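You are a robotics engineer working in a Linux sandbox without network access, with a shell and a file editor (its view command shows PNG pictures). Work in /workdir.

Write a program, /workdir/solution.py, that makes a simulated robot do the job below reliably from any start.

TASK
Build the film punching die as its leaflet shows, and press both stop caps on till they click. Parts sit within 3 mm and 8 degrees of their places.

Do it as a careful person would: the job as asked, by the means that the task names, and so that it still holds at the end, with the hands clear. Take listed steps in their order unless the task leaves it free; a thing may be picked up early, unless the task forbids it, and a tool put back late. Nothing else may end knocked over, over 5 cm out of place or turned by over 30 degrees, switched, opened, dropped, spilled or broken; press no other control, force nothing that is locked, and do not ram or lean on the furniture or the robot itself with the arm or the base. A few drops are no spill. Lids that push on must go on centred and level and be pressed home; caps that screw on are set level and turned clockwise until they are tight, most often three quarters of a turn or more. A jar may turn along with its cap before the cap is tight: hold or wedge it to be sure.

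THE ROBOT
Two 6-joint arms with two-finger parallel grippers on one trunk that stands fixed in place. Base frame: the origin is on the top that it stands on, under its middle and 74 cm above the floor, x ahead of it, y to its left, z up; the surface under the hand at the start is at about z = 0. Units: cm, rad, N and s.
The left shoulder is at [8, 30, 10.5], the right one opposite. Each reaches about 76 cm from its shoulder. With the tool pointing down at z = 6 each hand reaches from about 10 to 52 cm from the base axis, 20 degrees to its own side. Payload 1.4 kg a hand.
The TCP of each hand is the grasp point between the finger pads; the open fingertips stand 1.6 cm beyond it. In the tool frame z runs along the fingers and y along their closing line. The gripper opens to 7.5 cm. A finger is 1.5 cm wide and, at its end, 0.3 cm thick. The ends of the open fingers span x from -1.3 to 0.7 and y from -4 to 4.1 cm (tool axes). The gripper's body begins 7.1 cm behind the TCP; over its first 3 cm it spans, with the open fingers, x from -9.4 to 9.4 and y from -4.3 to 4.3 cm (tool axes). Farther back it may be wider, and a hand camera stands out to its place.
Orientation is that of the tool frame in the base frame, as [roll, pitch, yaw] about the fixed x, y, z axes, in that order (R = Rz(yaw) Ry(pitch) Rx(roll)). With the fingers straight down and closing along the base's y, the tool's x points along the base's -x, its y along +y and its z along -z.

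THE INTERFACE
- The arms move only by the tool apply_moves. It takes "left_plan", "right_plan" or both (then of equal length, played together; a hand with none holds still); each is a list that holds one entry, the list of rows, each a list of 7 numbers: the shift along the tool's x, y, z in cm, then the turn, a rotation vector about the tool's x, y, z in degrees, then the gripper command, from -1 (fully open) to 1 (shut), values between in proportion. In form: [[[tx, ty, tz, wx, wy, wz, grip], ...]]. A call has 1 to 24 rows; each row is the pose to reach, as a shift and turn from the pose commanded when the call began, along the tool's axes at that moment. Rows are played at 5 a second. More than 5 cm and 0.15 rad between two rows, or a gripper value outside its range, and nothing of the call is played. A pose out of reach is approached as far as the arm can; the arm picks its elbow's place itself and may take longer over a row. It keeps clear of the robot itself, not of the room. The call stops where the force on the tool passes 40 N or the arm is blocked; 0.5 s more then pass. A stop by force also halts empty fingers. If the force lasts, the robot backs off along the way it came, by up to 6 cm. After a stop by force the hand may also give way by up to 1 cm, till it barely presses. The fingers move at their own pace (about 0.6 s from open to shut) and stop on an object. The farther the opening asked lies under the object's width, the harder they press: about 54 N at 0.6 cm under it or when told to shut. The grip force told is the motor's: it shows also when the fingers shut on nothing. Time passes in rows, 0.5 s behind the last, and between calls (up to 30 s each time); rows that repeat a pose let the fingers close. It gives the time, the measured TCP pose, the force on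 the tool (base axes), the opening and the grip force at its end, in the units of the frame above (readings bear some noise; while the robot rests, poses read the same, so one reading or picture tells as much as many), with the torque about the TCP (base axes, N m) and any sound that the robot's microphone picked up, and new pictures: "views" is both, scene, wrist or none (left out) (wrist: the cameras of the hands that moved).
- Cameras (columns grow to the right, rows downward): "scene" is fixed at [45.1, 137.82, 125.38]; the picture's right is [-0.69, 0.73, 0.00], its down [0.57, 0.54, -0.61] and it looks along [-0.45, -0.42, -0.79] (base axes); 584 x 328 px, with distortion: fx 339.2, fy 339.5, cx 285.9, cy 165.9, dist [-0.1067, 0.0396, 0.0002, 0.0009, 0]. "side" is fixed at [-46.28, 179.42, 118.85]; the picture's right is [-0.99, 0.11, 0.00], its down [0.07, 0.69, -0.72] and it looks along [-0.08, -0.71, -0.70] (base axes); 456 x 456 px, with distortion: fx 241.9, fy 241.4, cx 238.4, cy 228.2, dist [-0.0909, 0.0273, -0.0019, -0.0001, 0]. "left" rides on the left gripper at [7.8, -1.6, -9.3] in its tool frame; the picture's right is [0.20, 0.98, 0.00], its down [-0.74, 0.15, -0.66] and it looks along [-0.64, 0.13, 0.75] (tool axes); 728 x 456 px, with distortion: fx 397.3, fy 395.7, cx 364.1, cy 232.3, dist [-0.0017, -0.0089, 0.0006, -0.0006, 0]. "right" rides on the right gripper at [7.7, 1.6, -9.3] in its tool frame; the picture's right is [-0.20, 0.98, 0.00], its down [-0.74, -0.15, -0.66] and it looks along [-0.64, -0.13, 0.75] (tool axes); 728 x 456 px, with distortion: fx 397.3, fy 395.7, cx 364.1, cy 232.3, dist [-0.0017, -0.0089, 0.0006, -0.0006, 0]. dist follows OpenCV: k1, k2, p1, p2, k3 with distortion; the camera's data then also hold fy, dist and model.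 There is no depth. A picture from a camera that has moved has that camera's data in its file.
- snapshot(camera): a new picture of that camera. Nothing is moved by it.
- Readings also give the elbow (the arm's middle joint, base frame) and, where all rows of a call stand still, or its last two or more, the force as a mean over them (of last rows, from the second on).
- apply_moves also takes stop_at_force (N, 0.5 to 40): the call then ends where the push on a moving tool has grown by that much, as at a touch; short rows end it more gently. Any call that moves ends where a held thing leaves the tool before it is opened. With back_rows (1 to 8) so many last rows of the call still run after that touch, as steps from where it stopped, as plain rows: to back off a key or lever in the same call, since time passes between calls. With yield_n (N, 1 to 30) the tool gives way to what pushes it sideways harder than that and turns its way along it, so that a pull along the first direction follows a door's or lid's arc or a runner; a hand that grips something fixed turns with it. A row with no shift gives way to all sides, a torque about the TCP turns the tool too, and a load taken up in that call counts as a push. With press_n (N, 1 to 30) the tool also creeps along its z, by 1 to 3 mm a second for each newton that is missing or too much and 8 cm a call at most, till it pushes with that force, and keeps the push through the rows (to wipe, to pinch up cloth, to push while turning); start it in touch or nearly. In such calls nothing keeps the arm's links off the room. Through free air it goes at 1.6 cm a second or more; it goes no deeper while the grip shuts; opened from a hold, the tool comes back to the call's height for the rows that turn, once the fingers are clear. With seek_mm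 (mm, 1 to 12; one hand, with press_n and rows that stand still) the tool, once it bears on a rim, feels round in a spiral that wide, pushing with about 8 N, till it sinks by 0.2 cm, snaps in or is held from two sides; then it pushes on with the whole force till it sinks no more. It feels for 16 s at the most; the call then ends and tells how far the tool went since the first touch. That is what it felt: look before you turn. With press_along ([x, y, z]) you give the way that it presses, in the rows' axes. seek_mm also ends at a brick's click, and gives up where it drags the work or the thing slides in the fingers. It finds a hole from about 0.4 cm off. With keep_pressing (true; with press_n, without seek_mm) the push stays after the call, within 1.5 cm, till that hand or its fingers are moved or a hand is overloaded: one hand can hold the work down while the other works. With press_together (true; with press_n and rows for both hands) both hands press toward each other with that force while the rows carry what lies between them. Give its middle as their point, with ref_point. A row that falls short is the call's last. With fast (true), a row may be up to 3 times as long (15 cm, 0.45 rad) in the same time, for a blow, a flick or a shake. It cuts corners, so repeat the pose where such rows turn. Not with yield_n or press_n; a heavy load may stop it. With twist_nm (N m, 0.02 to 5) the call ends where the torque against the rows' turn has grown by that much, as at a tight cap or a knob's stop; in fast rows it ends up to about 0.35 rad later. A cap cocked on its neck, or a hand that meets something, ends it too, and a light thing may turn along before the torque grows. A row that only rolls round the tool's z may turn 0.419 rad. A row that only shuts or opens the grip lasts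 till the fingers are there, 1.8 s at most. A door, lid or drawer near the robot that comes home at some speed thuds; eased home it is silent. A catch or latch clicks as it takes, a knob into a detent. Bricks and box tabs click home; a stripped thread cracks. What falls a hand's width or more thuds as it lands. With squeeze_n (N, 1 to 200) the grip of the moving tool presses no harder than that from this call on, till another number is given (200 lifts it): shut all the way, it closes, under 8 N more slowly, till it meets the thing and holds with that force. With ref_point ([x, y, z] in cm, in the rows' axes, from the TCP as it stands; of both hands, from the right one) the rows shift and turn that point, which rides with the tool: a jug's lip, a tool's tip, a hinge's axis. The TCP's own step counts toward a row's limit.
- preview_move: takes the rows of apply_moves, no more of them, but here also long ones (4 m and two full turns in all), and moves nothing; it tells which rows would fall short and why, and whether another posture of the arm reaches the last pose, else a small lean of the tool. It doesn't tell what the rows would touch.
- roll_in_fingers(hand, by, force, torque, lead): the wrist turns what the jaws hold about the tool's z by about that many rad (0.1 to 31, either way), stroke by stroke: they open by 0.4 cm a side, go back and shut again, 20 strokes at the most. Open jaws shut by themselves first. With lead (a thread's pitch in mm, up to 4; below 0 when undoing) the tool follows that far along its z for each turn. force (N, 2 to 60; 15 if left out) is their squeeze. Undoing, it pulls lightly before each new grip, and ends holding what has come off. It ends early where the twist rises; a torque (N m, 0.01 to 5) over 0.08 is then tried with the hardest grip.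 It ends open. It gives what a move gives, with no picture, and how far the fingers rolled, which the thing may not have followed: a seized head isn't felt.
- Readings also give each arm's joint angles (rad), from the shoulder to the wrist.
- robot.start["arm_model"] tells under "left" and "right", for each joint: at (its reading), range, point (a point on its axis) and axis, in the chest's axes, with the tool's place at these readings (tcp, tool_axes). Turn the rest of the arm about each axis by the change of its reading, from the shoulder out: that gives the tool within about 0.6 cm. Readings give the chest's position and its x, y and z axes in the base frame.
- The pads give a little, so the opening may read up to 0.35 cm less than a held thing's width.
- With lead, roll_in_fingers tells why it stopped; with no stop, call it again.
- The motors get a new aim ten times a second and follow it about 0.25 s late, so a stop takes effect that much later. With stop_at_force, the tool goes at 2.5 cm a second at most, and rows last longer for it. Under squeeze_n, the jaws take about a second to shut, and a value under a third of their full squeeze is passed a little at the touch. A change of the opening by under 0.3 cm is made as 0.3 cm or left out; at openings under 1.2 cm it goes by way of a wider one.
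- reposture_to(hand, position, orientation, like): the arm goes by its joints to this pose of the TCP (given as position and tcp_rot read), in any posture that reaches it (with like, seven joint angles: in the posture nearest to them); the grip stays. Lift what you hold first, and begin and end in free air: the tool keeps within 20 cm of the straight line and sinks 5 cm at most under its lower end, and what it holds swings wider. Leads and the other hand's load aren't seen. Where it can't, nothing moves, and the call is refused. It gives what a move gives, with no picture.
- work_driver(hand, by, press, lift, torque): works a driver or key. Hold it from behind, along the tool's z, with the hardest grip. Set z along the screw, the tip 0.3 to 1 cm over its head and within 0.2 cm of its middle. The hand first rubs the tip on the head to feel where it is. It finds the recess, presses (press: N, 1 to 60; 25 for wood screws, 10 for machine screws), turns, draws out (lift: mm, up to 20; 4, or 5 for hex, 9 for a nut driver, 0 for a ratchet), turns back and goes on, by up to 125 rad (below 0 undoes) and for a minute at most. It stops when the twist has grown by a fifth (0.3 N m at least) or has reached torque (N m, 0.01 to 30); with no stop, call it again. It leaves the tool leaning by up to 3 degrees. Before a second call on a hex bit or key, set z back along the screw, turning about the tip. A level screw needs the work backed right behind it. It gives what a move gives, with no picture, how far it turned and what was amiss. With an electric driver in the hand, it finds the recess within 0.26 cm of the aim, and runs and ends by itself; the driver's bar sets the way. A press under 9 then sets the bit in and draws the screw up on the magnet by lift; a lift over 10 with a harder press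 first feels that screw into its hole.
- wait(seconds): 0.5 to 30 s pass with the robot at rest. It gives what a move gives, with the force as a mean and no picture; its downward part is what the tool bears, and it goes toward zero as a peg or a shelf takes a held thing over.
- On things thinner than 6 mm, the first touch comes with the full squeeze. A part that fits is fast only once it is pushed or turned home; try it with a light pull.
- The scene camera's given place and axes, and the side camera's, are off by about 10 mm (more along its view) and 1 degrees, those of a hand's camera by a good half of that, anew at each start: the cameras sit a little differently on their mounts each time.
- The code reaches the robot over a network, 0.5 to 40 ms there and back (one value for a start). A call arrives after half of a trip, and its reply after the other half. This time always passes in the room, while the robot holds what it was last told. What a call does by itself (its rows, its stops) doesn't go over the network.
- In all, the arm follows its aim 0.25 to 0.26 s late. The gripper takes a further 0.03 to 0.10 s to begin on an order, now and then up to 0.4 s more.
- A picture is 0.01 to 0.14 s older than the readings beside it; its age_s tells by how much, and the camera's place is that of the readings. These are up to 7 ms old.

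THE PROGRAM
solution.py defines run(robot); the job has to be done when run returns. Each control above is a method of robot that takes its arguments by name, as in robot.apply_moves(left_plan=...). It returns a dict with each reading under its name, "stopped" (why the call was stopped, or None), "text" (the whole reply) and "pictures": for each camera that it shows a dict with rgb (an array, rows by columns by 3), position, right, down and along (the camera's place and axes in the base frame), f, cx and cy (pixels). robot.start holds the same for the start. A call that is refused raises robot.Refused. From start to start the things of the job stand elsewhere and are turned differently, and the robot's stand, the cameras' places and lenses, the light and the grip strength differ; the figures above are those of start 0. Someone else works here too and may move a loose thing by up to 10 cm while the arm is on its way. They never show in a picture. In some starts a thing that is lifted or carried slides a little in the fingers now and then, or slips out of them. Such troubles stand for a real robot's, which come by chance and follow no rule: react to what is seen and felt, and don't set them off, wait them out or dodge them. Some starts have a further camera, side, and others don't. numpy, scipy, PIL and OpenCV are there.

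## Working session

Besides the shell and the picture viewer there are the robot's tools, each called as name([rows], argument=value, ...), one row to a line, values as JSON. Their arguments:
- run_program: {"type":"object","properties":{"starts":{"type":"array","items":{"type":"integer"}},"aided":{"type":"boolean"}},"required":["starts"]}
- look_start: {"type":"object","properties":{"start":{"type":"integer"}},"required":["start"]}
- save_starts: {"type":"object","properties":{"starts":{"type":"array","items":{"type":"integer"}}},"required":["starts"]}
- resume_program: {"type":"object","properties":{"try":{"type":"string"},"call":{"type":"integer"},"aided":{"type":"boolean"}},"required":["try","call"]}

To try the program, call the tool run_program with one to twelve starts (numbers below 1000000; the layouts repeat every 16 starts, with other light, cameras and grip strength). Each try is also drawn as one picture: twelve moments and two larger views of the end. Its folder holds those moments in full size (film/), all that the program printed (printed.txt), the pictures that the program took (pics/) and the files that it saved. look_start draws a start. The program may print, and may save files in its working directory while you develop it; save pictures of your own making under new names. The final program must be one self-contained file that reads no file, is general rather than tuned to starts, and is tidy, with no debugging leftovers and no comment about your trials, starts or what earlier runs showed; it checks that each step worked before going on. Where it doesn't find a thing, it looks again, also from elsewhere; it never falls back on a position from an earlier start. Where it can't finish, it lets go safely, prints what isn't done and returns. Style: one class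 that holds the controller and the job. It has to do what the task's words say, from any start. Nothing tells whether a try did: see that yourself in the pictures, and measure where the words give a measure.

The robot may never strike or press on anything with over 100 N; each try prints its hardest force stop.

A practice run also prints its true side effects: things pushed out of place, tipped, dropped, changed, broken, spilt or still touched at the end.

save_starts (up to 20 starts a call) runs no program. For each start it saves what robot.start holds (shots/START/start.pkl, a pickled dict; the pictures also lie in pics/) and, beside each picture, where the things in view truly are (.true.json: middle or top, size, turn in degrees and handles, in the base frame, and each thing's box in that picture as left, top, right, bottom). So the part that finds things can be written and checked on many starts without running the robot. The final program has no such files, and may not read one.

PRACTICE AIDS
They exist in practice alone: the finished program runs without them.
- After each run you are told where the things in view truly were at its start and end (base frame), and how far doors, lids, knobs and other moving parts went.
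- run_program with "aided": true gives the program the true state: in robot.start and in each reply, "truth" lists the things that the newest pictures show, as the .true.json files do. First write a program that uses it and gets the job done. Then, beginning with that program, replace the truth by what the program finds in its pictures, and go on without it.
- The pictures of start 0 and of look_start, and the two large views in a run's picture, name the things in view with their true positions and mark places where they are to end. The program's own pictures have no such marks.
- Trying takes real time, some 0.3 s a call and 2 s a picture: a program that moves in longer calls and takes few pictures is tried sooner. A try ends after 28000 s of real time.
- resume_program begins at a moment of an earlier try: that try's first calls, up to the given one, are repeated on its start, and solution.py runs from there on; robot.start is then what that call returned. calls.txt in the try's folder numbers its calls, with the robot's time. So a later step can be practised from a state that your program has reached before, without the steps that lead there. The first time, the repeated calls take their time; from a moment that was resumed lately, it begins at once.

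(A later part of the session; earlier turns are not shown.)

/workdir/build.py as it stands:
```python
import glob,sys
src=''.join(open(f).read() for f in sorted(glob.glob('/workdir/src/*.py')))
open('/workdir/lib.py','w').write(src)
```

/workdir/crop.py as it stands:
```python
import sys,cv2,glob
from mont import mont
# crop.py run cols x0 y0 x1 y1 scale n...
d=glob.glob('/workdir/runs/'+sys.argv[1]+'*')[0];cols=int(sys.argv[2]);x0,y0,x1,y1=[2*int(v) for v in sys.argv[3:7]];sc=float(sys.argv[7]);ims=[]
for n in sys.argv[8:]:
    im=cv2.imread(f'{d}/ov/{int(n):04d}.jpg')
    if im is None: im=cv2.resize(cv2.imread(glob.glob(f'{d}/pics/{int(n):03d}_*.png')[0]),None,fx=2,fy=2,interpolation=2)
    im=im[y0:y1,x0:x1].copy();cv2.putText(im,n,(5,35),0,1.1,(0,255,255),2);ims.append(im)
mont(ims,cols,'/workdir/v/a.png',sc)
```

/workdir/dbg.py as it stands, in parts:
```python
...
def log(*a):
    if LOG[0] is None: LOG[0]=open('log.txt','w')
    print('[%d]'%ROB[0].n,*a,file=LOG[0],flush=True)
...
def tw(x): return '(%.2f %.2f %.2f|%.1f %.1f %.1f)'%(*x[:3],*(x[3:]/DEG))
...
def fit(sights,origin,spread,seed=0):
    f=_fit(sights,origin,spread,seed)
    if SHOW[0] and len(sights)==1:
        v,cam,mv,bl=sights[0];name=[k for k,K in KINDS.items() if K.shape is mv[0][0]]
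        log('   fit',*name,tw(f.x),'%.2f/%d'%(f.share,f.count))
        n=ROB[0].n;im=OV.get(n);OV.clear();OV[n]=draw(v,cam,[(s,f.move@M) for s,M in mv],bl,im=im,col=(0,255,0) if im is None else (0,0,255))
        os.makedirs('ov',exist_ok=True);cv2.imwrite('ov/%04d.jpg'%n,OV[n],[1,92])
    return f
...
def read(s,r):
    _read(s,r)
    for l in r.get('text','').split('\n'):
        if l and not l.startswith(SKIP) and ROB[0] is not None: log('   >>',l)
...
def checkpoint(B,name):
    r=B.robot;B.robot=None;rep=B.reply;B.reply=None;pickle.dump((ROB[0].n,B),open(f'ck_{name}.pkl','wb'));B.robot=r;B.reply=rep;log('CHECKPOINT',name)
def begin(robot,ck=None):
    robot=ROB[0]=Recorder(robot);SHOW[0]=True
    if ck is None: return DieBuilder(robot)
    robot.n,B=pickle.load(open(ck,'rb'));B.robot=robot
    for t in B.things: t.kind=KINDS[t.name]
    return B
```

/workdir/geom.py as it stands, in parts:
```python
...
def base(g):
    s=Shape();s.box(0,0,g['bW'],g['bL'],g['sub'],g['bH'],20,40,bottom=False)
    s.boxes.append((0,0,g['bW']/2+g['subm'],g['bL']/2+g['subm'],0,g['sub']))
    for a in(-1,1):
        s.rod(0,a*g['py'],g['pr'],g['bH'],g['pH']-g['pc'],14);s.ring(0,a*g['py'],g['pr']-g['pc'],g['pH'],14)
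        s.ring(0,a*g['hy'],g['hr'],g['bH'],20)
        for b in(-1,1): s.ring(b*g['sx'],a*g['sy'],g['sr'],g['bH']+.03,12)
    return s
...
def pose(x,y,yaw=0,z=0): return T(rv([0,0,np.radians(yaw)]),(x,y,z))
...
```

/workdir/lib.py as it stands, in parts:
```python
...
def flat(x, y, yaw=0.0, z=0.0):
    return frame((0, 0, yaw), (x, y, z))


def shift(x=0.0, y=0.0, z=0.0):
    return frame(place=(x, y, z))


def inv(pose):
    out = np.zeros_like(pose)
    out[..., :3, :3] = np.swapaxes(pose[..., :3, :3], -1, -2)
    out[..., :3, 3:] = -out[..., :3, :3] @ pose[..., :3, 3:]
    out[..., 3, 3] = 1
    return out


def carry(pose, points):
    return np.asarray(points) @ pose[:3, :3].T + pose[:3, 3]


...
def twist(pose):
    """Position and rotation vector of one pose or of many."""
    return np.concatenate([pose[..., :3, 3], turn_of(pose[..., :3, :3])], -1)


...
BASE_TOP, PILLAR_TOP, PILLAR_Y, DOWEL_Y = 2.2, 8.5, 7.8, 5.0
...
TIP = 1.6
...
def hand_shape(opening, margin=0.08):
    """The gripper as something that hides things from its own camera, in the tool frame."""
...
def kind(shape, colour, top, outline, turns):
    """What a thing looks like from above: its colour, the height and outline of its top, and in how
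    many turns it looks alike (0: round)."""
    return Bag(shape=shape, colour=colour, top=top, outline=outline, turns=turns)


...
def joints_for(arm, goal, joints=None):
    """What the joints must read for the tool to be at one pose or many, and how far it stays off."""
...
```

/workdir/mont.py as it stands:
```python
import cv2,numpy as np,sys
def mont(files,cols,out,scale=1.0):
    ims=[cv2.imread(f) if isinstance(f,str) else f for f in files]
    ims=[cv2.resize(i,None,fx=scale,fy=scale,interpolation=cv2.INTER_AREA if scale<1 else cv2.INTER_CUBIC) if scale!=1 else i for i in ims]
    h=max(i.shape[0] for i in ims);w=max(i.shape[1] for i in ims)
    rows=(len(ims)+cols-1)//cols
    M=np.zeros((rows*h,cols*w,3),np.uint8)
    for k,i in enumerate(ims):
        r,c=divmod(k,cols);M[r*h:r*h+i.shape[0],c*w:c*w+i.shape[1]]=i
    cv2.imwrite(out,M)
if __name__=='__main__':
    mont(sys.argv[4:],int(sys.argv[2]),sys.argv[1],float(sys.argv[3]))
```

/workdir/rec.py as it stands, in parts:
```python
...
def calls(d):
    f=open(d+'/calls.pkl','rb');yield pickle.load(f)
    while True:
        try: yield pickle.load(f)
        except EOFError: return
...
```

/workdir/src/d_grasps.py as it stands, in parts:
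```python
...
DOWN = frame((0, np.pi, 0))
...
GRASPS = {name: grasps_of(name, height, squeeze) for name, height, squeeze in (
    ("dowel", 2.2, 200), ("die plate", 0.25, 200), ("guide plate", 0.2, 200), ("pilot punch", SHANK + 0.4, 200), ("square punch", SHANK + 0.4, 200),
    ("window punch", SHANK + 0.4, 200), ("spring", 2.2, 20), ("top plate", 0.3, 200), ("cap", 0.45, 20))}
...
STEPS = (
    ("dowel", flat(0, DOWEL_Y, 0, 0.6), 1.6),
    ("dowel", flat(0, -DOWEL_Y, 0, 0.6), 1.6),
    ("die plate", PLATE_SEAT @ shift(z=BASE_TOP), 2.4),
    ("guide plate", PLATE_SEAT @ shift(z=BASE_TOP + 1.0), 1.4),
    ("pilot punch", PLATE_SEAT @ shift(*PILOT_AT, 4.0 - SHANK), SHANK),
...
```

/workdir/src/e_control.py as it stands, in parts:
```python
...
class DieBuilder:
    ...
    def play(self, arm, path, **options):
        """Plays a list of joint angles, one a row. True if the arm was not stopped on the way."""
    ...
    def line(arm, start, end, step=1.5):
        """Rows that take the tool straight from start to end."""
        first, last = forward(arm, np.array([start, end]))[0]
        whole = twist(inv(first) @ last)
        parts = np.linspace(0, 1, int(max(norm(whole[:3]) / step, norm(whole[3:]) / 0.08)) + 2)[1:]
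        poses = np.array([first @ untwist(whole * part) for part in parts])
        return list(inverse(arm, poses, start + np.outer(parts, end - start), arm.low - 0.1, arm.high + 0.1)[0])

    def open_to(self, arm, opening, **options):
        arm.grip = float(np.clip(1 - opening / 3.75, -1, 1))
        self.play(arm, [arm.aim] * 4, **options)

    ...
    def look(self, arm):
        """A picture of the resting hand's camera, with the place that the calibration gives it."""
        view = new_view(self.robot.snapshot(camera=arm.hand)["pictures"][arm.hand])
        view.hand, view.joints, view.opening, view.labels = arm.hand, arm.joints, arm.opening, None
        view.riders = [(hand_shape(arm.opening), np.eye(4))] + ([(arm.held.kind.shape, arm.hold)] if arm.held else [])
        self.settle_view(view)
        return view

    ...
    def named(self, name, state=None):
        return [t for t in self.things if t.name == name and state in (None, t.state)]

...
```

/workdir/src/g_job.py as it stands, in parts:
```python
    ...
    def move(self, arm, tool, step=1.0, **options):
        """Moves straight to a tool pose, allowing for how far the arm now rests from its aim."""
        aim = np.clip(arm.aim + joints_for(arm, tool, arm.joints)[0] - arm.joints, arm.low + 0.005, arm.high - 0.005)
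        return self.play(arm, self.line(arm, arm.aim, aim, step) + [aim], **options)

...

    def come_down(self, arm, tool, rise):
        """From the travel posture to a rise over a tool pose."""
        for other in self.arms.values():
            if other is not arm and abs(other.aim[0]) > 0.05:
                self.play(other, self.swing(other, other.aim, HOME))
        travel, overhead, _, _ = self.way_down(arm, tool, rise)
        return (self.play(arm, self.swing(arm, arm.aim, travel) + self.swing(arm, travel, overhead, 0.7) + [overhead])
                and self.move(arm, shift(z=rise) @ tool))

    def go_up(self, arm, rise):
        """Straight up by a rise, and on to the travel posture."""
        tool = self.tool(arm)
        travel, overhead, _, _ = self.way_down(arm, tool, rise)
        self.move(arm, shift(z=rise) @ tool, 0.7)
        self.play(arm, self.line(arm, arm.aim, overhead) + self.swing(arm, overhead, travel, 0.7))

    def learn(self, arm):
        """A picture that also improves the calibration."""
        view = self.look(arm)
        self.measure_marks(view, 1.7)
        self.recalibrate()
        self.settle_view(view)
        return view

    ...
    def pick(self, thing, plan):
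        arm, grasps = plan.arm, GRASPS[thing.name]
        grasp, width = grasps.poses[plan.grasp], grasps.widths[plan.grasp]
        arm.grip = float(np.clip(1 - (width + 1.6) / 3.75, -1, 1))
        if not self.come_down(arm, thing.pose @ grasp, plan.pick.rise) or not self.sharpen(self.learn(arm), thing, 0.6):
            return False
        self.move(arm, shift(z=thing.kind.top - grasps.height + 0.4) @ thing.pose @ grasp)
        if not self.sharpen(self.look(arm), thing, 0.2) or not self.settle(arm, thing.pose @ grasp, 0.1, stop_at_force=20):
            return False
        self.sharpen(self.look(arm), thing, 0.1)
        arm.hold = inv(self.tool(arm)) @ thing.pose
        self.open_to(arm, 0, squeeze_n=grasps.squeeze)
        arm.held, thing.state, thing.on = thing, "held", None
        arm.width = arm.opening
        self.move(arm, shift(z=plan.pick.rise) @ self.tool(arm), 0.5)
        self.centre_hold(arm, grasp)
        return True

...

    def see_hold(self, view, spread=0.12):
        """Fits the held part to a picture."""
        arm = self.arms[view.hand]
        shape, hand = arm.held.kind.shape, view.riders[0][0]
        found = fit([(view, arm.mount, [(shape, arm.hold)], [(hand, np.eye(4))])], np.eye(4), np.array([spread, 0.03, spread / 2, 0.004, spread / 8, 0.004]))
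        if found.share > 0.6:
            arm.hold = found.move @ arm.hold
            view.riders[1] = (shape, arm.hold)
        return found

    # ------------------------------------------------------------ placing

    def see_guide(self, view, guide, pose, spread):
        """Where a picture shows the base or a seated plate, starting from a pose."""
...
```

View /workdir/v/a.png

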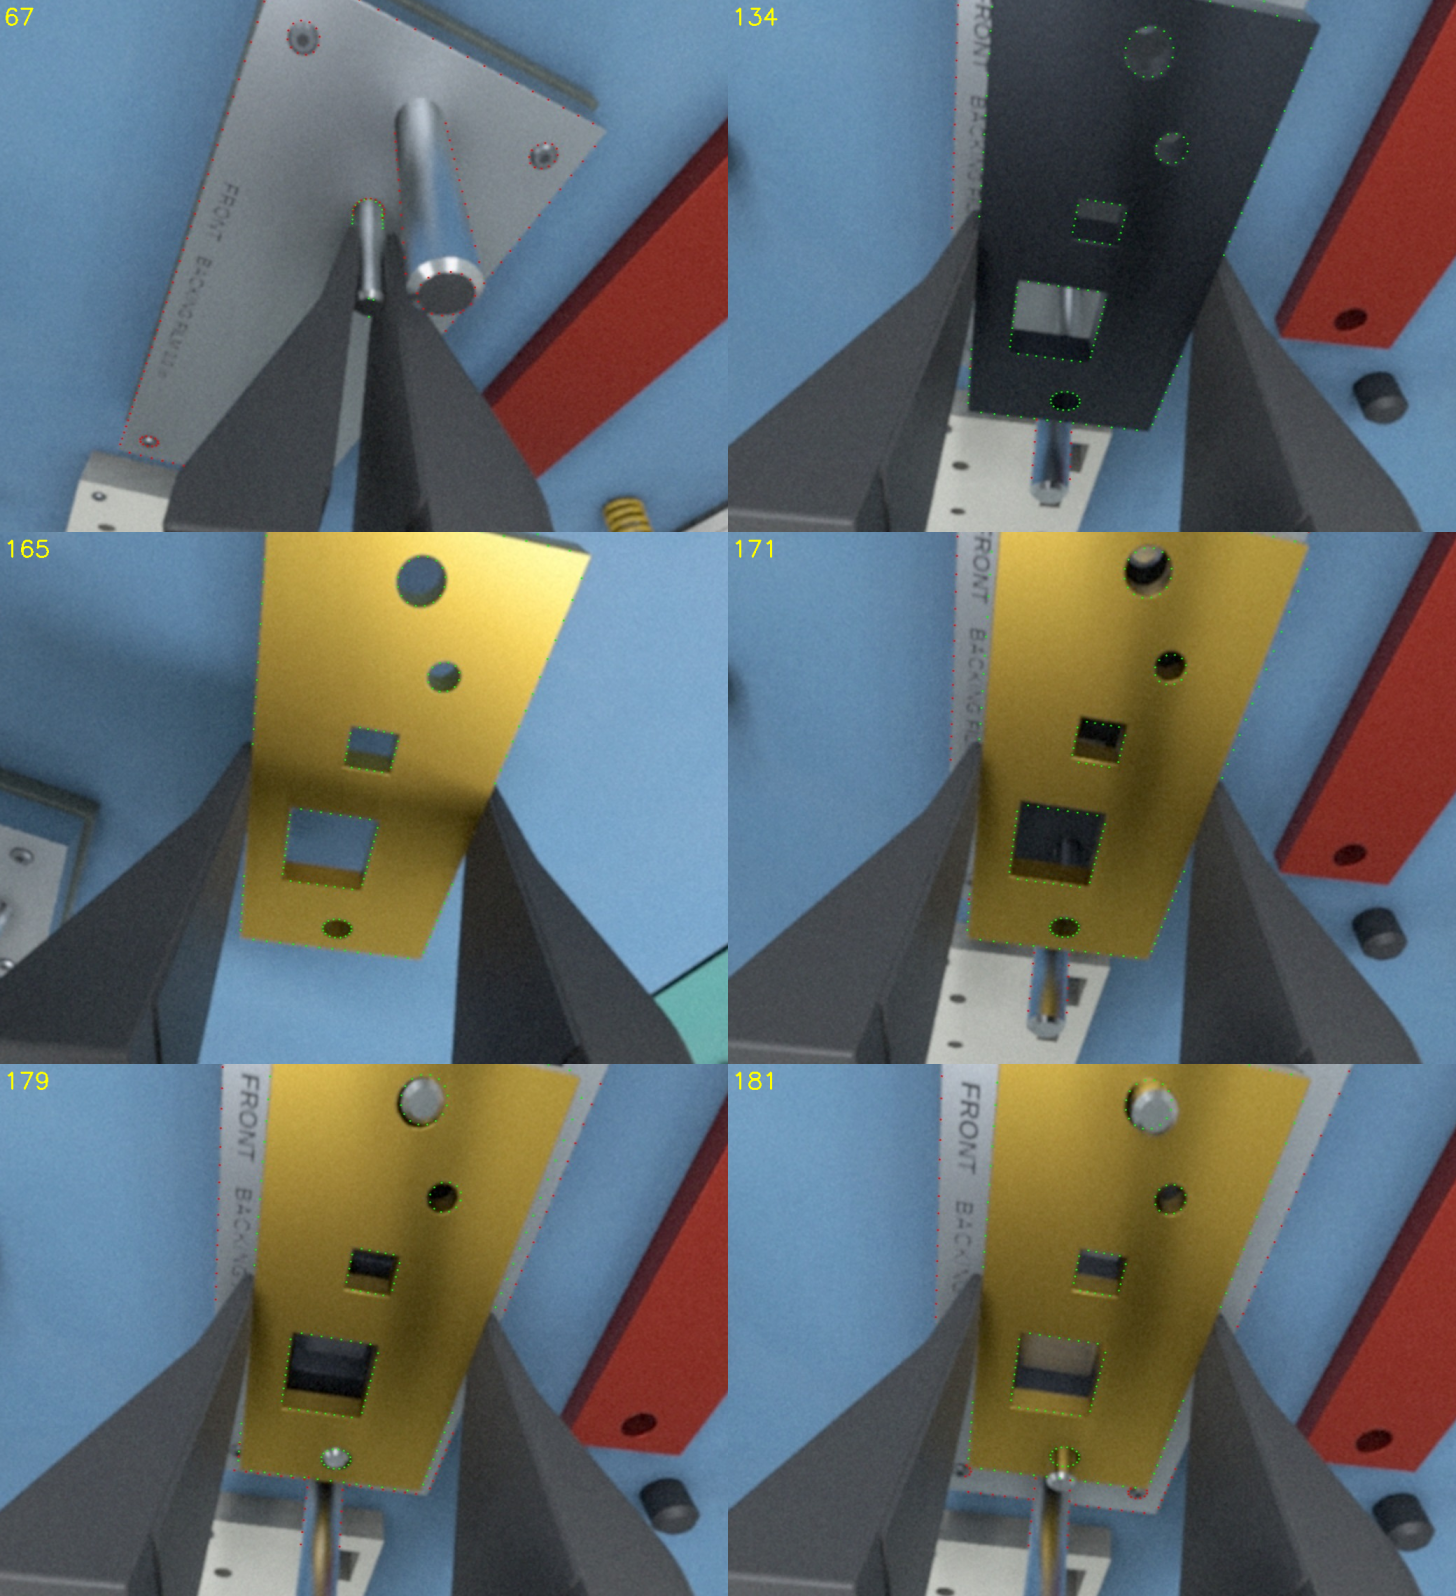

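```bash
cd /workdir && cat > show.py <<'E'
from dv import *
from rec import calls
d=glob.glob('runs/'+sys.argv[1]+'*')[0];first=int(sys.argv[2]);it=calls(d);next(it);want=[tuple(map(int,a.split('-'))) for a in sys.argv[3:]];h=os.environ.get('H','left')
for n,(name,k,r) in enumerate(it,first+1):
    if any(w[0]<=n<=w[-1] for w in want) and name=='apply_moves':
        plan=[v for kk,v in k.items() if 'plan' in kk][0][0]
        print(n,len(plan),np.array(plan[-1]),{a:b for a,b in k.items() if 'plan' not in a and a!='views'},r[h+'_position'],r[h+'_ft_force'],r[h+'_gripper_width'],r[h+'_finger_force'],r['stopped'] or '')
E
python3 show.py 016 40 119-126 157-164 103-110
```

```text
103 5 [-0.02 -0.1   0.6   0.5  -0.07  0.06  1.  ] {'stop_at_force': 10} [27.6, 25.47, 5.57] [0.0, -0.8, 1.8] 0.68 50.7 
105 6 [ 0.05  0.1   1.47 -0.11 -0.09  0.05  1.  ] {'stop_at_force': 15} [27.59, 25.4, 4.99] [0.3, -0.6, 10.5] 0.68 49.8 
107 5 [ 0.09  0.14  0.96 -0.68  0.02  0.03  1.  ] {'stop_at_force': 15} [27.58, 25.39, 4.45] [-0.5, 0.7, 13.4] 0.68 49.4 
109 4 [ 0.   -0.    0.    0.    0.    0.    0.55] {} [27.59, 25.41, 4.52] [0.8, 0.8, 1.2] 1.66 0.0 
110 3 [-0.05 -0.15 -1.99  0.01 -0.   -0.    0.55] {} [27.43, 25.41, 4.8] [0.9, 0.7, 0.2] 1.66 0.1 
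119 6 [ 0.31  0.09  4.62 -0.57  0.6   0.02 -0.92] {} [36.1, 56.77, 2.48] [2.6, 2.8, 0.9] 7.2 0.0 
121 2 [ 0.25 -0.07  0.96 -0.2  -0.07  0.09 -0.92] {'stop_at_force': 20} [36.16, 56.56, 1.66] [1.0, 1.4, 2.5] 7.2 0.0 
122 2 [ 0.03 -0.01  0.14 -0.14 -0.07  0.09 -0.92] {'stop_at_force': 20} [36.18, 56.55, 1.64] [0.4, 1.3, 2.6] 7.2 0.3 
123 2 [ 0.02  0.01  0.12 -0.14 -0.07  0.09 -0.92] {'stop_at_force': 20} [36.2, 56.51, 1.62] [-3.4, -2.8, 2.8] 7.2 0.0 
125 4 [0. 0. 0. 0. 0. 0. 1.] {'squeeze_n': 200} [36.14, 56.54, 1.6] [0.3, 1.0, 2.7] 5.59 50.0 
126 11 [-0.16 -0.12 -4.76  0.   -0.01 -0.    1.  ] {} [36.09, 56.51, 4.44] [-0.6, -0.8, -6.2] 5.59 49.8 
157 5 [ 0.02  0.07  3.83 -0.31  0.22  0.34 -0.92] {} [15.57, 47.72, 2.44] [-0.4, 0.6, 0.9] 7.2 0.1 
159 2 [ 0.13 -0.05  0.93 -0.04  0.42  0.52 -0.92] {'stop_at_force': 20} [15.47, 47.65, 1.72] [1.1, 1.5, 3.4] 7.18 0.0 
160 2 [-0.01 -0.    0.21  0.   -0.08  0.1  -0.92] {'stop_at_force': 20} [15.46, 47.66, 1.71] [0.5, 1.0, 6.4] 7.18 0.1 
161 2 [-0.01 -0.01  0.2   0.   -0.08  0.1  -0.92] {'stop_at_force': 20} [15.46, 47.66, 1.7] [0.6, 0.0, 8.1] 7.18 0.1 
163 4 [0. 0. 0. 0. 0. 0. 1.] {'squeeze_n': 200} [15.44, 47.82, 1.68] [-0.1, 0.8, 6.8] 5.59 50.4 
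164 11 [-0.21  0.16 -4.81 -0.02 -0.02  0.    1.  ] {} [15.45, 47.63, 5.17] [-0.3, 0.1, -5.6] 5.59 50.0 
```

```bash
cd /workdir
python3 - <<'E'
p='src/g_job.py';s=open(p).read()
a=s.index("    def see_hold(");b=s.index("    # ------------------------------------------------------------ placing")
s=s[:a]+'''    def see_hold(self, view):
        """Fits the held part to a picture, also where it has slid in the fingers. Gives the share of its edges found."""
        arm = self.arms[view.hand]
        shape = arm.held.kind.shape
        sights = [(view, arm.mount, [(shape, arm.hold)], view.riders[:1])]
        near, far = (fit(sights, shift(z=TIP - 0.3), np.array([spread, 0.025, spread, 0.003, spread / 6, 0.003])) for spread in (0.06, 0.3))
        found = far if far.share > near.share + 0.08 else near
        if found.share > 0.55:
            arm.hold = found.move @ arm.hold
            view.riders[1] = (shape, arm.hold)
        return found.share

'''+s[b:]
s=s.replace('''        self.move(arm, shift(z=rise) @ tool, 0.7)
        self.play(arm, self.line(arm, arm.aim, overhead)''','''        self.lift(arm, rise)
        self.play(arm, self.line(arm, arm.aim, overhead)''')
s=s.replace('''        self.move(arm, shift(z=plan.pick.rise) @ self.tool(arm), 0.5)''','''        self.lift(arm, plan.pick.rise)''')
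s=s.replace('''    def come_down(''','''    def lift(self, arm, rise):
        """Takes any pressure off and rises straight up."""
        tool = shift(z=rise) @ self.tool(arm)
        aim = np.clip(joints_for(arm, shift(z=0.4) @ tool, arm.joints)[0], arm.low + 0.005, arm.high - 0.005)
        if self.play(arm, [arm.joints] + self.line(arm, arm.joints, aim, 0.6) + [aim]) and self.tool(arm)[2, 3] < tool[2, 3] - 0.2:
            self.move(arm, tool, 0.6)

    def come_down(''')
open(p,'w').write(s)
p='src/e_control.py';s=open(p).read()
s=s.replace("view.riders = [(hand_shape(arm.opening), np.eye(4))] + ([(arm.held.kind.shape, arm.hold)] if arm.held else [])",
"view.riders = [(hand_shape(arm.opening + 0.5, 0), np.eye(4)), (arm.held.kind.shape, arm.hold)] if arm.held else [(hand_shape(arm.opening), np.eye(4))]")
open(p,'w').write(s)
p='src/d_grasps.py';s=open(p).read()
s=s.replace("0, 0.6), 1.6)","0, 0.8), 1.4)").replace("z=BASE_TOP), 2.4)","z=BASE_TOP), 2.6)").replace("+ 1.0), 1.4)","+ 1.0), 1.6)")
open(p,'w').write(s)
E
cat > solution.py <<'E'
import sys; sys.path.insert(0,'/workdir')
from dbg import *
def place(B,th,plan,seat,rise):
    A=plan.arm;G=GRASPS[th.name];base=B.named('base')[0];guide=B.named('guide plate')[0] if 'punch' in th.name else base
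    rel=inv(guide.pose)@base.pose@seat@G.poses[plan.regrasp]@inv(G.poses[plan.grasp])
    B.see_hold(B.look(A));B.go_up(A,.1)
    B.come_down(A,guide.pose@rel@inv(A.hold),rise+1.2)
    B.learn(A);P=guide.pose
    def see(spread):
        nonlocal P
        v=B.look(A);B.see_hold(v);f=B.see_guide(v,guide,P,spread);P=f.pose
        e=twist(inv(P@rel)@v.tool@A.hold);log(' part off',tw(e),'F',A.force,'hold',tw(twist(A.hold@G.poses[plan.grasp])));return e
    see(.3)
    for h in(.6,.3):
        B.move(A,shift(z=rise+h)@P@rel@inv(A.hold));e=see(.08)
    B.move(A,shift(z=rise-.5)@P@rel@inv(A.hold),.2,stop_at_force=10);e=see(.08)
    if e[2]>rise-.25:
        B.play(A,[A.aim]*3,press_n=8,seek_mm=4);A.aim=A.joints;e=see(.08)
    if e[2]>.5 and e[2]<rise-.25: B.move(A,P@rel@inv(A.hold),.3,stop_at_force=15);e=see(.08)
    for f in (8,30) if th.name=='cap' else (8,):
        B.play(A,[A.aim]*10,press_n=f);e=see(.08)
    A.aim=A.joints
    B.open_to(A,A.width+1.0);th.pose=base.pose@seat;th.state='seated';th.on=base;A.held=None
    B.lift(A,2);B.look(A);B.go_up(A,max(rise-1,1))
def run(robot):
    B=begin(robot,'/workdir/runs/016_start2/ck_3.pkl');A=B.arms['left'];base=B.named('base')[0]
    for op in (0,):
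        A.grip=1.
        T=base.pose@flat(-3.2,6.8,0,BASE_TOP)@DOWN@shift(z=-TIP);B.come_down(A,T,2);P=B.see_guide(B.look(A),base,base.pose,.3).pose
        for z in (.8,-.2,-.4,-.8):
            B.move(A,shift(z=z)@P@inv(base.pose)@T);v=B.look(A);P=B.see_guide(v,base,P,.1).pose;log('tip',carry(inv(P)@v.tool,[0,0,TIP])-(0,0,BASE_TOP),A.force)
        B.go_up(A,3)
    for k,(name,seat,rise) in list(enumerate(STEPS))[4:]:
        if not B.named(name,'loose'): log('missing',name);continue
        th=B.named(name,'loose')[0];th.set_down=True;p=B.plan(th,B.named('base')[0].pose@seat,rise)
        if p is None or p.spot is not None: log('no direct plan',name);continue
        log('STEP',name,p.arm.hand,p.cost)
        if not B.pick(th,p): log('pick failed');B.go_up(p.arm,2);continue
        log('width',p.arm.opening)
        place(B,th,p,seat,rise);checkpoint(B,k)
E
python3 build.py
```

```text
(no output)
```

resume_program(try="016_start2", call=188)

```text
start 2: the program ran to its end; ended at 567 s after 276 calls; force stops 2, the hardest at 45 N; side effects: none; picture: runs/017_start2/film.png
truly, at the start (base frame, cm): black die plate middle [36.4, 55.6, 0.5], turned 81.0 degrees; brass guide plate middle [15.8, 46.7, 0.4], turned 17.0 degrees; red top plate middle [38.5, 33.1, 0.6], turned -88.0 degrees; window punch middle [38.3, 19.4, 1.7], turned -102.0 degrees; square punch middle [14.9, 28.3, 1.7], turned -124.0 degrees; yellow die spring middle [43.6, 2.2, 1.9], turned -87.0 degrees; yellow die spring middle [48.3, 23.4, 1.9], turned -82.0 degrees; black stop cap middle [16.6, 10.4, 0.9], turned 55.0 degrees; black stop cap middle [42.9, 20.6, 0.9], turned -64.0 degrees; black front bezel middle [28.0, -29.0, 3.8], turned -90.0 degrees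; silver thumb nut middle [28.0, -23.4, 4.9], turned -90.0 degrees; display leaflet middle [58.9, -29.0, 13.3], turned -90.0 degrees; punching die leaflet middle [62.2, 37.5, 13.3], turned -90.0 degrees; scrap tray middle [31.5, -49.0, 1.1], turned -90.0 degrees; cracked screen middle [25.5, -9.5, 1.6], turned -87.0 degrees
truly, at the end (base frame, cm): black die plate middle [27.6, 30.5, 2.7], turned -90.0 degrees; brass guide plate middle [27.5, 30.5, 3.6], turned -90.0 degrees; red top plate middle [27.5, 30.5, 6.6], turned -90.0 degrees; window punch middle [38.3, 19.4, 1.7], turned -102.0 degrees; square punch middle [27.3, 31.8, 4.2], turned 180.0 degrees; yellow die spring middle [27.6, 22.7, 4.1], turned -164.0 degrees; yellow die spring middle [27.5, 38.3, 4.1], turned -107.0 degrees; black stop cap middle [26.1, 35.4, 8.1], turned 175.0 degrees; black stop cap middle [27.5, 22.7, 8.2], turned -32.0 degrees; silver thumb nut middle [28.0, -34.6, 4.9], turned -90.0 degrees; silver thumb nut middle [28.0, -23.4, 4.9], turned -90.0 degrees; black front bezel middle [28.0, -29.0, 3.8], turned -90.0 degrees; cracked screen middle [25.5, -9.5, 1.6], turned -87.0 degrees; scrap tray middle [31.5, -49.0, 1.1], turned -90.0 degrees; display leaflet middle [58.9, -29.0, 13.3], turned -90.0 degrees; punching die leaflet middle [62.2, 37.5, 13.3], turned -90.0 degrees
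```

```bash
cd /workdir && grep -v "  fit" runs/017_*/log.txt; tail -3 runs/016_start2/calls.txt
```

```text
[192]    >> stopped in row 5 (left hand): the force on the tool passed its limit at 45 N (the readings are from after the stop); the commanded pose is now the measured one
[193] tip [-3.84  6.42  4.11] [-0.6  0.5  2.7]
[195] tip [-3.87  5.46  1.75] [-3.  -5.9 23.6]
[196]    >> stopped in row 4 (left hand): the force on the tool passed its limit at 44 N (the readings are from after the stop); the commanded pose is now the measured one
[197] tip [-4.72  4.96  1.84] [-0.4 -0.7  2.9]
[199] tip [-4.01  5.43  1.56] [-3.  -5.8 25.2]
[204] STEP pilot punch left 2.2668962681754277
[207] pick failed
[222] STEP square punch left 4.239709664626257
[232] width 1.43
[240]  part off (0.15 0.26 2.82|0.2 3.4 -0.0) F [-2.1 -0.6  1.2] hold (-0.17 0.17 0.20|-0.1 4.0 -0.1)
[242]  part off (0.10 0.23 2.08|0.3 0.9 0.1) F [ 0.9 -0.1 -1. ] hold (-0.22 0.18 0.25|-0.2 4.5 -0.2)
[244]  part off (-0.08 0.13 1.99|0.4 0.3 0.4) F [ 1.9 -0.2  0. ] hold (-0.24 0.18 0.27|-0.3 5.3 -0.4)
[246]  part off (0.09 0.01 1.34|-0.2 -0.2 0.2) F [-0.6  0.   1.1] hold (-0.26 0.18 0.30|-0.2 5.6 -0.6)
[248]  part off (0.07 0.03 0.96|0.1 -0.5 0.3) F [ 4.3 -0.2  8.1] hold (-0.27 0.19 0.31|-0.3 5.4 -0.7)
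[250]  part off (0.05 0.02 0.95|0.2 -0.8 0.4) F [3.7 0.3 9.4] hold (-0.28 0.19 0.32|-0.3 5.3 -0.8)
[257] CHECKPOINT 5
[259] STEP window punch left 2.331284649641374
[262] pick failed
[267] STEP spring left 3.5809506207888093
[279] width 2.03
[287]  part off (0.01 0.01 7.48|0.6 -0.2 0.1) F [ 0.7 -0.5  1. ] hold (0.08 0.05 -0.21|0.3 -1.4 0.0)
[289]  part off (-0.01 0.04 6.95|0.0 0.1 0.1) F [ 0.5 -0.7  0.6] hold (0.07 0.05 -0.20|0.3 -1.4 0.0)
[291]  part off (0.02 0.07 6.63|0.3 0.0 0.1) F [-0.4  0.   0.3] hold (0.11 0.04 -0.23|0.4 -1.6 0.0)
[293]  part off (-0.03 -0.00 5.73|0.5 -0.2 -0.0) F [-0.1 -1.2  1. ] hold (0.10 0.05 -0.22|0.3 -2.2 0.0)
[295]  part off (-0.01 -0.13 0.18|-0.5 -0.1 -0.2) F [-0.2  0.3  3.6] hold (0.11 0.05 -0.19|0.4 -2.6 0.0)
[297]  part off (-0.02 -0.09 0.10|0.3 -0.2 -0.4) F [-0.8 -1.4  9.3] hold (0.02 0.07 -0.18|0.3 -3.5 0.0)
[304] CHECKPOINT 7
[306] STEP spring left 4.036396880171331
[318] width 2.03
[326]  part off (-0.13 0.21 7.40|0.2 0.4 0.2) F [0.8 0.5 0.1] hold (-0.12 0.09 0.06|0.1 -1.1 -0.0)
[328]  part off (0.11 -0.03 6.56|-2.7 1.5 -0.2) F [ 3.  -0.7  0.9] hold (-0.40 0.11 0.30|0.0 1.9 -0.0)
[330]  part off (0.09 -0.07 6.48|-0.7 0.5 -0.2) F [1.8 0.2 0.7] hold (-0.46 0.10 0.33|-0.2 2.4 -0.0)
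[332]  part off (0.18 0.02 5.97|0.3 0.1 0.0) F [ 2.1 -0.3  2.2] hold (-0.47 0.10 0.35|-0.3 2.5 -0.0)
[334]  part off (0.03 0.31 0.15|1.1 0.1 -0.0) F [-0.3 -0.7  1. ] hold (-0.48 0.09 0.39|-0.3 1.9 -0.0)
[336]  part off (0.07 0.36 -0.20|0.5 0.6 -0.1) F [ 1.8 -1.1  9.6] hold (-0.50 0.10 0.38|-0.5 2.9 -0.0)
[343] CHECKPOINT 8
[345] STEP top plate left 2.121642155736555
[357] width 4.76
[365]  part off (-0.09 0.02 3.60|-0.1 -0.1 -0.0) F [ 1.7  0.3 -1.6] hold (-0.13 0.05 0.17|0.0 -0.5 -0.2)
[367]  part off (0.09 -0.04 3.08|-0.1 -0.1 -0.1) F [ 0.9  1.4 -1.5] hold (-0.14 0.05 0.17|0.1 -0.5 -0.2)
[369]  part off (0.09 0.06 2.80|0.1 -0.1 -0.1) F [-3.6  0.8 -3.9] hold (-0.13 0.05 0.17|0.1 -0.5 -0.2)
[371]  part off (0.13 0.12 2.26|0.3 -0.1 0.1) F [0.5 0.2 0.1] hold (-0.14 0.05 0.18|0.1 -0.5 -0.2)
[372]    >> the left tool went since the first touch: [-0.06, 0.07, -2.39]
[372]    >> stopped in row 3 (left hand): it sank and bears again, or is held from two sides; the commanded pose is now the measured one
[373]  part off (0.03 0.03 -0.05|-0.5 0.2 -0.1) F [-1.7 -0.4 -1.5] hold (-0.12 0.05 0.17|0.0 -0.1 -0.1)
[375]  part off (0.03 0.03 -0.06|-0.3 0.3 -0.1) F [-1.2  1.5  8.1] hold (-0.10 0.05 0.17|0.0 -0.1 -0.1)
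[382] CHECKPOINT 9
[384] STEP cap left 2.4153884701823465
[396] width 1.9
[404]  part off (0.10 0.09 2.24|-0.3 0.8 -0.2) F [ 2.8 -0.1  2.8] hold (-0.13 0.10 0.17|-0.0 0.4 -0.0)
[406]  part off (-0.08 0.07 1.89|-0.4 0.4 0.4) F [-2.9  1.  -0.4] hold (-0.13 0.09 0.17|-0.0 0.5 -0.0)
[408]  part off (0.01 -0.07 1.72|-0.2 0.4 -0.0) F [0.2 0.4 0.9] hold (-0.15 0.10 0.18|-0.0 0.9 -0.0)
[410]  part off (0.01 -0.13 0.98|-0.1 0.1 -0.0) F [1.6 2.  2.9] hold (-0.17 0.10 0.19|-0.1 1.3 -0.0)
[412]  part off (0.01 -0.14 0.96|-0.7 -0.7 0.0) F [ 1.   0.6 10.5] hold (-0.17 0.09 0.19|-0.1 1.5 -0.0)
[414]  part off (-0.03 -0.15 1.00|-0.6 -0.9 0.0) F [ 1.1  0.2 11.4] hold (-0.16 0.10 0.19|-0.1 1.4 -0.0)
[416]  part off (-0.50 0.12 -0.42|-0.4 0.2 -0.4) F [ 0.1  0.6 26.8] hold (-0.16 0.10 0.19|-0.1 1.4 -0.0)
[423] CHECKPOINT 10
[425] STEP cap left 3.330693864580443
[437] width 1.92
[445]  part off (0.17 0.07 2.19|0.6 -0.3 0.2) F [ 1.8  0.4 -0.5] hold (0.17 0.07 0.11|0.1 1.0 0.0)
[447]  part off (-0.00 0.10 1.99|0.1 -0.1 0.1) F [0.5 0.1 0.5] hold (0.14 0.08 0.13|0.2 1.0 0.0)
[449]  part off (0.08 -0.10 1.75|-0.7 -0.2 -0.2) F [-0.3  0.9  1. ] hold (0.15 0.09 0.12|0.3 1.0 0.0)
[451]  part off (0.02 -0.10 0.98|0.1 0.6 -0.1) F [1.7 1.3 1.8] hold (0.15 0.08 0.11|0.3 1.5 0.0)
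[453]  part off (0.03 -0.01 -0.01|0.2 -0.1 0.2) F [1.3 1.4 2.7] hold (0.18 0.07 0.08|0.4 1.4 0.0)
[455]  part off (0.03 -0.02 -0.03|0.0 -0.5 0.2) F [ 4.1  0.8 10.1] hold (0.19 0.07 0.08|0.4 1.1 0.0)
[456]    >> heard: snap
[457]  part off (0.17 -0.06 -0.25|-0.4 -0.7 0.2) F [ 1.9  1.1 29.2] hold (0.15 0.07 0.04|0.3 1.6 0.0)
[464] CHECKPOINT 11
186 242.4 s snapshot
187 243.6 s apply_moves
188 245.7 s apply_moves
```

```bash
cd /workdir && python3 crop.py 017 4 270 70 450 290 1.0 207 225 262 233 240 250 253 397 406 412 330 455; grep "  fit" runs/017_*/log.txt | sed -n 5,22p
```

```text
[199]    fit base (-0.22 0.01 -0.17|-0.0 0.1 0.1) 0.86/85
[207]    fit pilot punch (0.00 -0.18 0.28|0.1 0.1 -0.0) 0.64/63
[225]    fit square punch (-0.12 -0.02 -0.43|0.3 0.2 2.4) 0.71/77
[227]    fit square punch (0.08 0.06 -0.05|0.5 -0.2 0.1) 0.67/81
[229]    fit square punch (-0.04 0.02 0.03|-0.0 -0.2 0.5) 0.49/83
[233]    fit square punch (0.02 0.07 -0.08|-0.0 0.9 0.0) 0.60/83
[233]    fit square punch (0.09 0.05 -0.13|0.1 3.5 0.1) 0.63/86
[240]    fit square punch (-0.01 0.03 0.04|0.0 -0.3 0.2) 0.51/83
[240]    fit square punch (-0.10 0.10 0.28|-0.1 3.0 -0.1) 0.63/80
[240]    fit guide plate (-0.07 -0.03 -0.04|0.1 0.3 0.1) 0.95/165
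[242]    fit square punch (-0.04 0.01 0.05|-0.1 0.5 -0.1) 0.63/82
[242]    fit square punch (-0.19 0.03 0.22|-0.1 -2.7 -0.1) 0.66/78
[242]    fit guide plate (0.13 -0.01 0.04|-0.2 -0.1 -0.2) 0.92/162
[244]    fit square punch (-0.00 0.00 0.01|-0.1 0.8 -0.2) 0.68/82
[244]    fit square punch (-0.02 0.01 0.03|-0.1 1.0 -0.2) 0.67/82
[244]    fit guide plate (-0.02 -0.01 -0.01|-0.1 -0.1 -0.0) 0.88/164
[246]    fit square punch (-0.02 -0.01 0.03|0.1 0.3 -0.1) 0.72/82
[246]    fit square punch (-0.05 -0.00 0.06|0.1 0.4 -0.1) 0.72/82[ WARN:0@0.043] global loadsave.cpp:275 findDecoder imread_('/workdir/runs/017_start2/ov/0253.jpg'): can't open/read file: check file path/integrity
Traceback (most recent call last):
  File "/workdir/crop.py", line 7, in <module>
    if im is None: im=cv2.resize(cv2.imread(glob.glob(f'{d}/pics/{int(n):03d}_*.png')[0]),None,fx=2,fy=2,interpolation=2)
                                            ~~~~~~~~~~~~~~~~~~~~~~~~~~~~~~~~~~~~~~~~~^^^
IndexError: list index out of range
```

View /workdir/v/a.png

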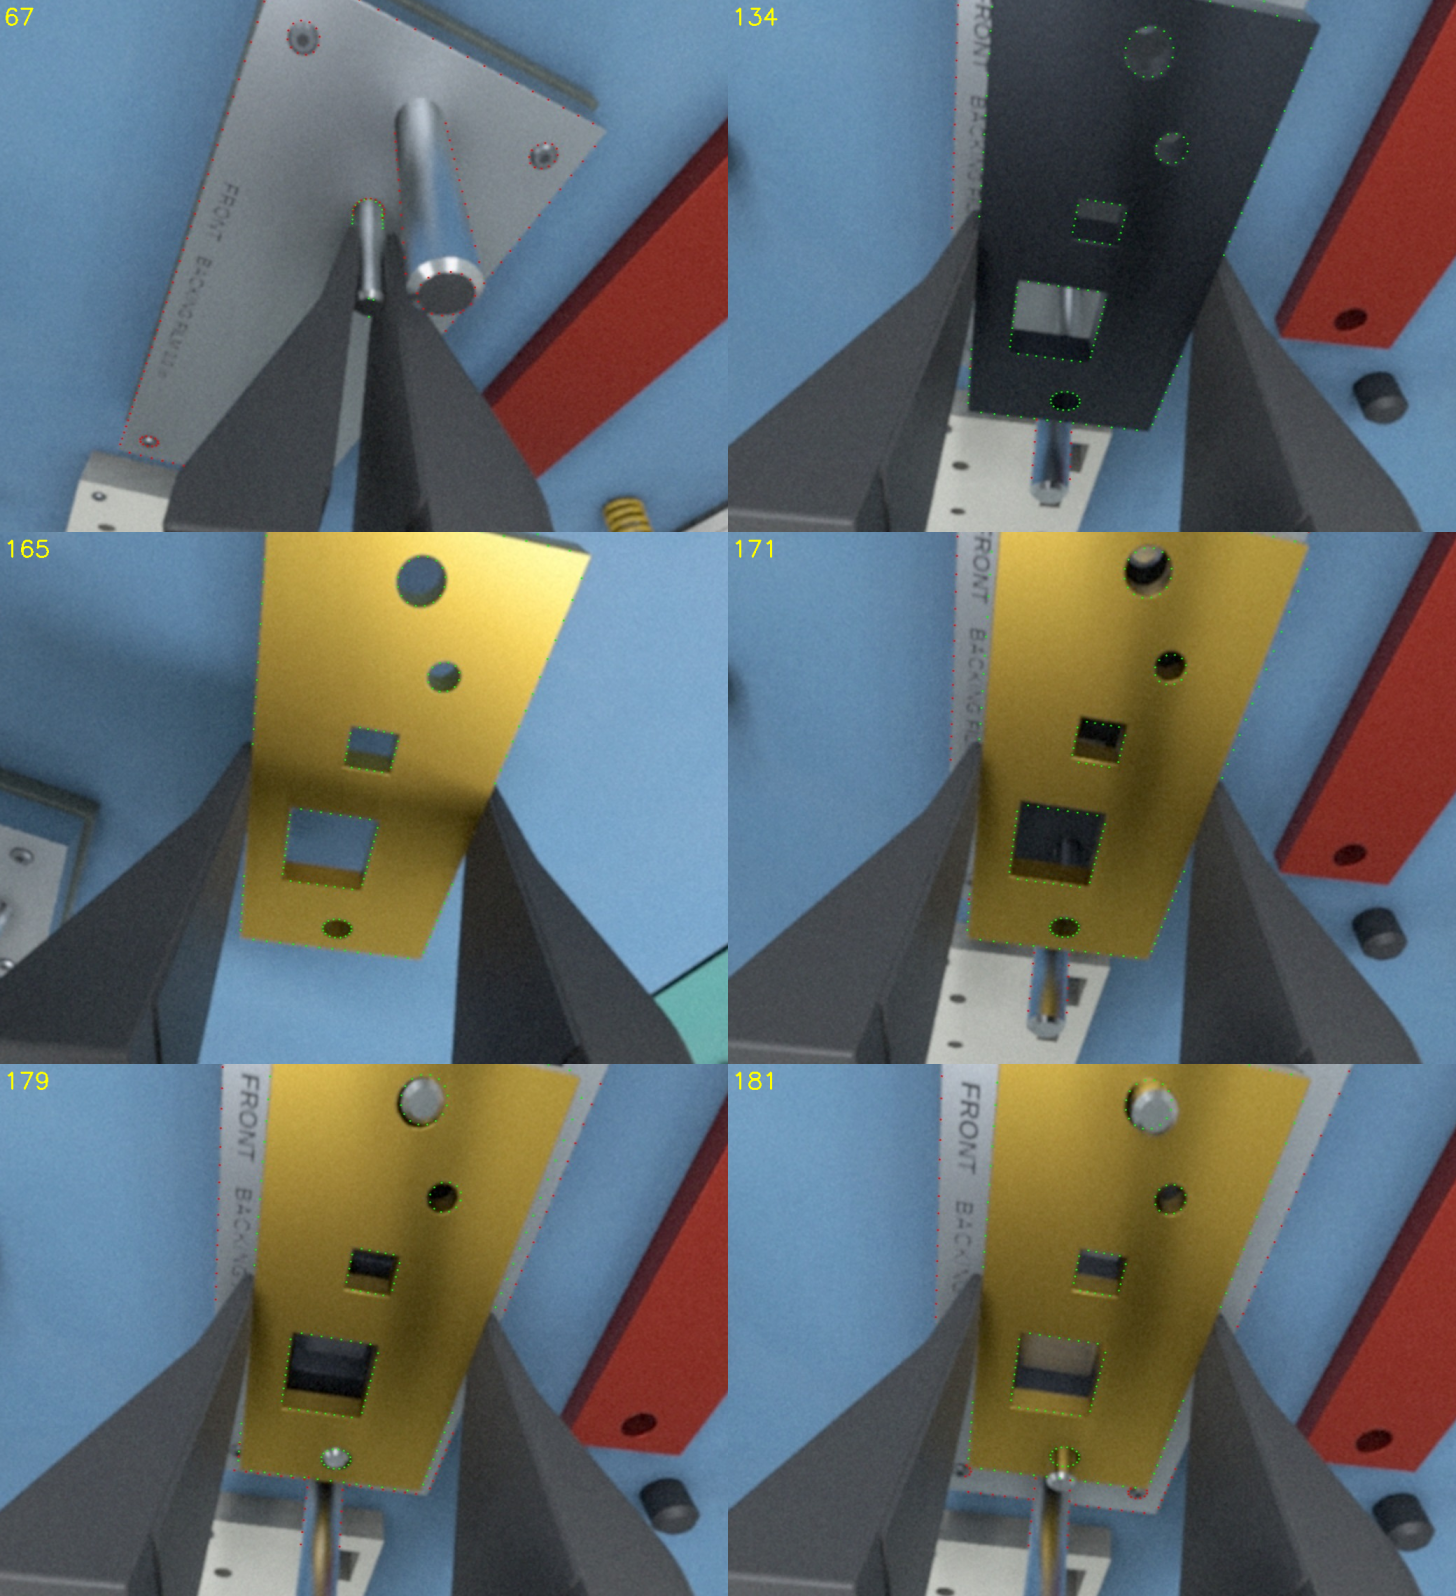

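```bash
cd /workdir && rm v/a.png; sed -i 's/^    if im is None: im=.*/    if im is None:\n        g=glob.glob(f"{d}\/pics\/{int(n):03d}_*.png")\n        if not g: continue\n        im=cv2.resize(cv2.imread(g[0]),None,fx=2,fy=2,interpolation=2)/' crop.py; python3 crop.py 017 4 270 70 450 290 1.0 207 225 262 233 240 250 254 397 406 412 330 455 2>/dev/null; ls runs/017_start2/pics | head -5
```

```text
223_left.json
223_left.png
225_left.json
225_left.png
228_left.json
```

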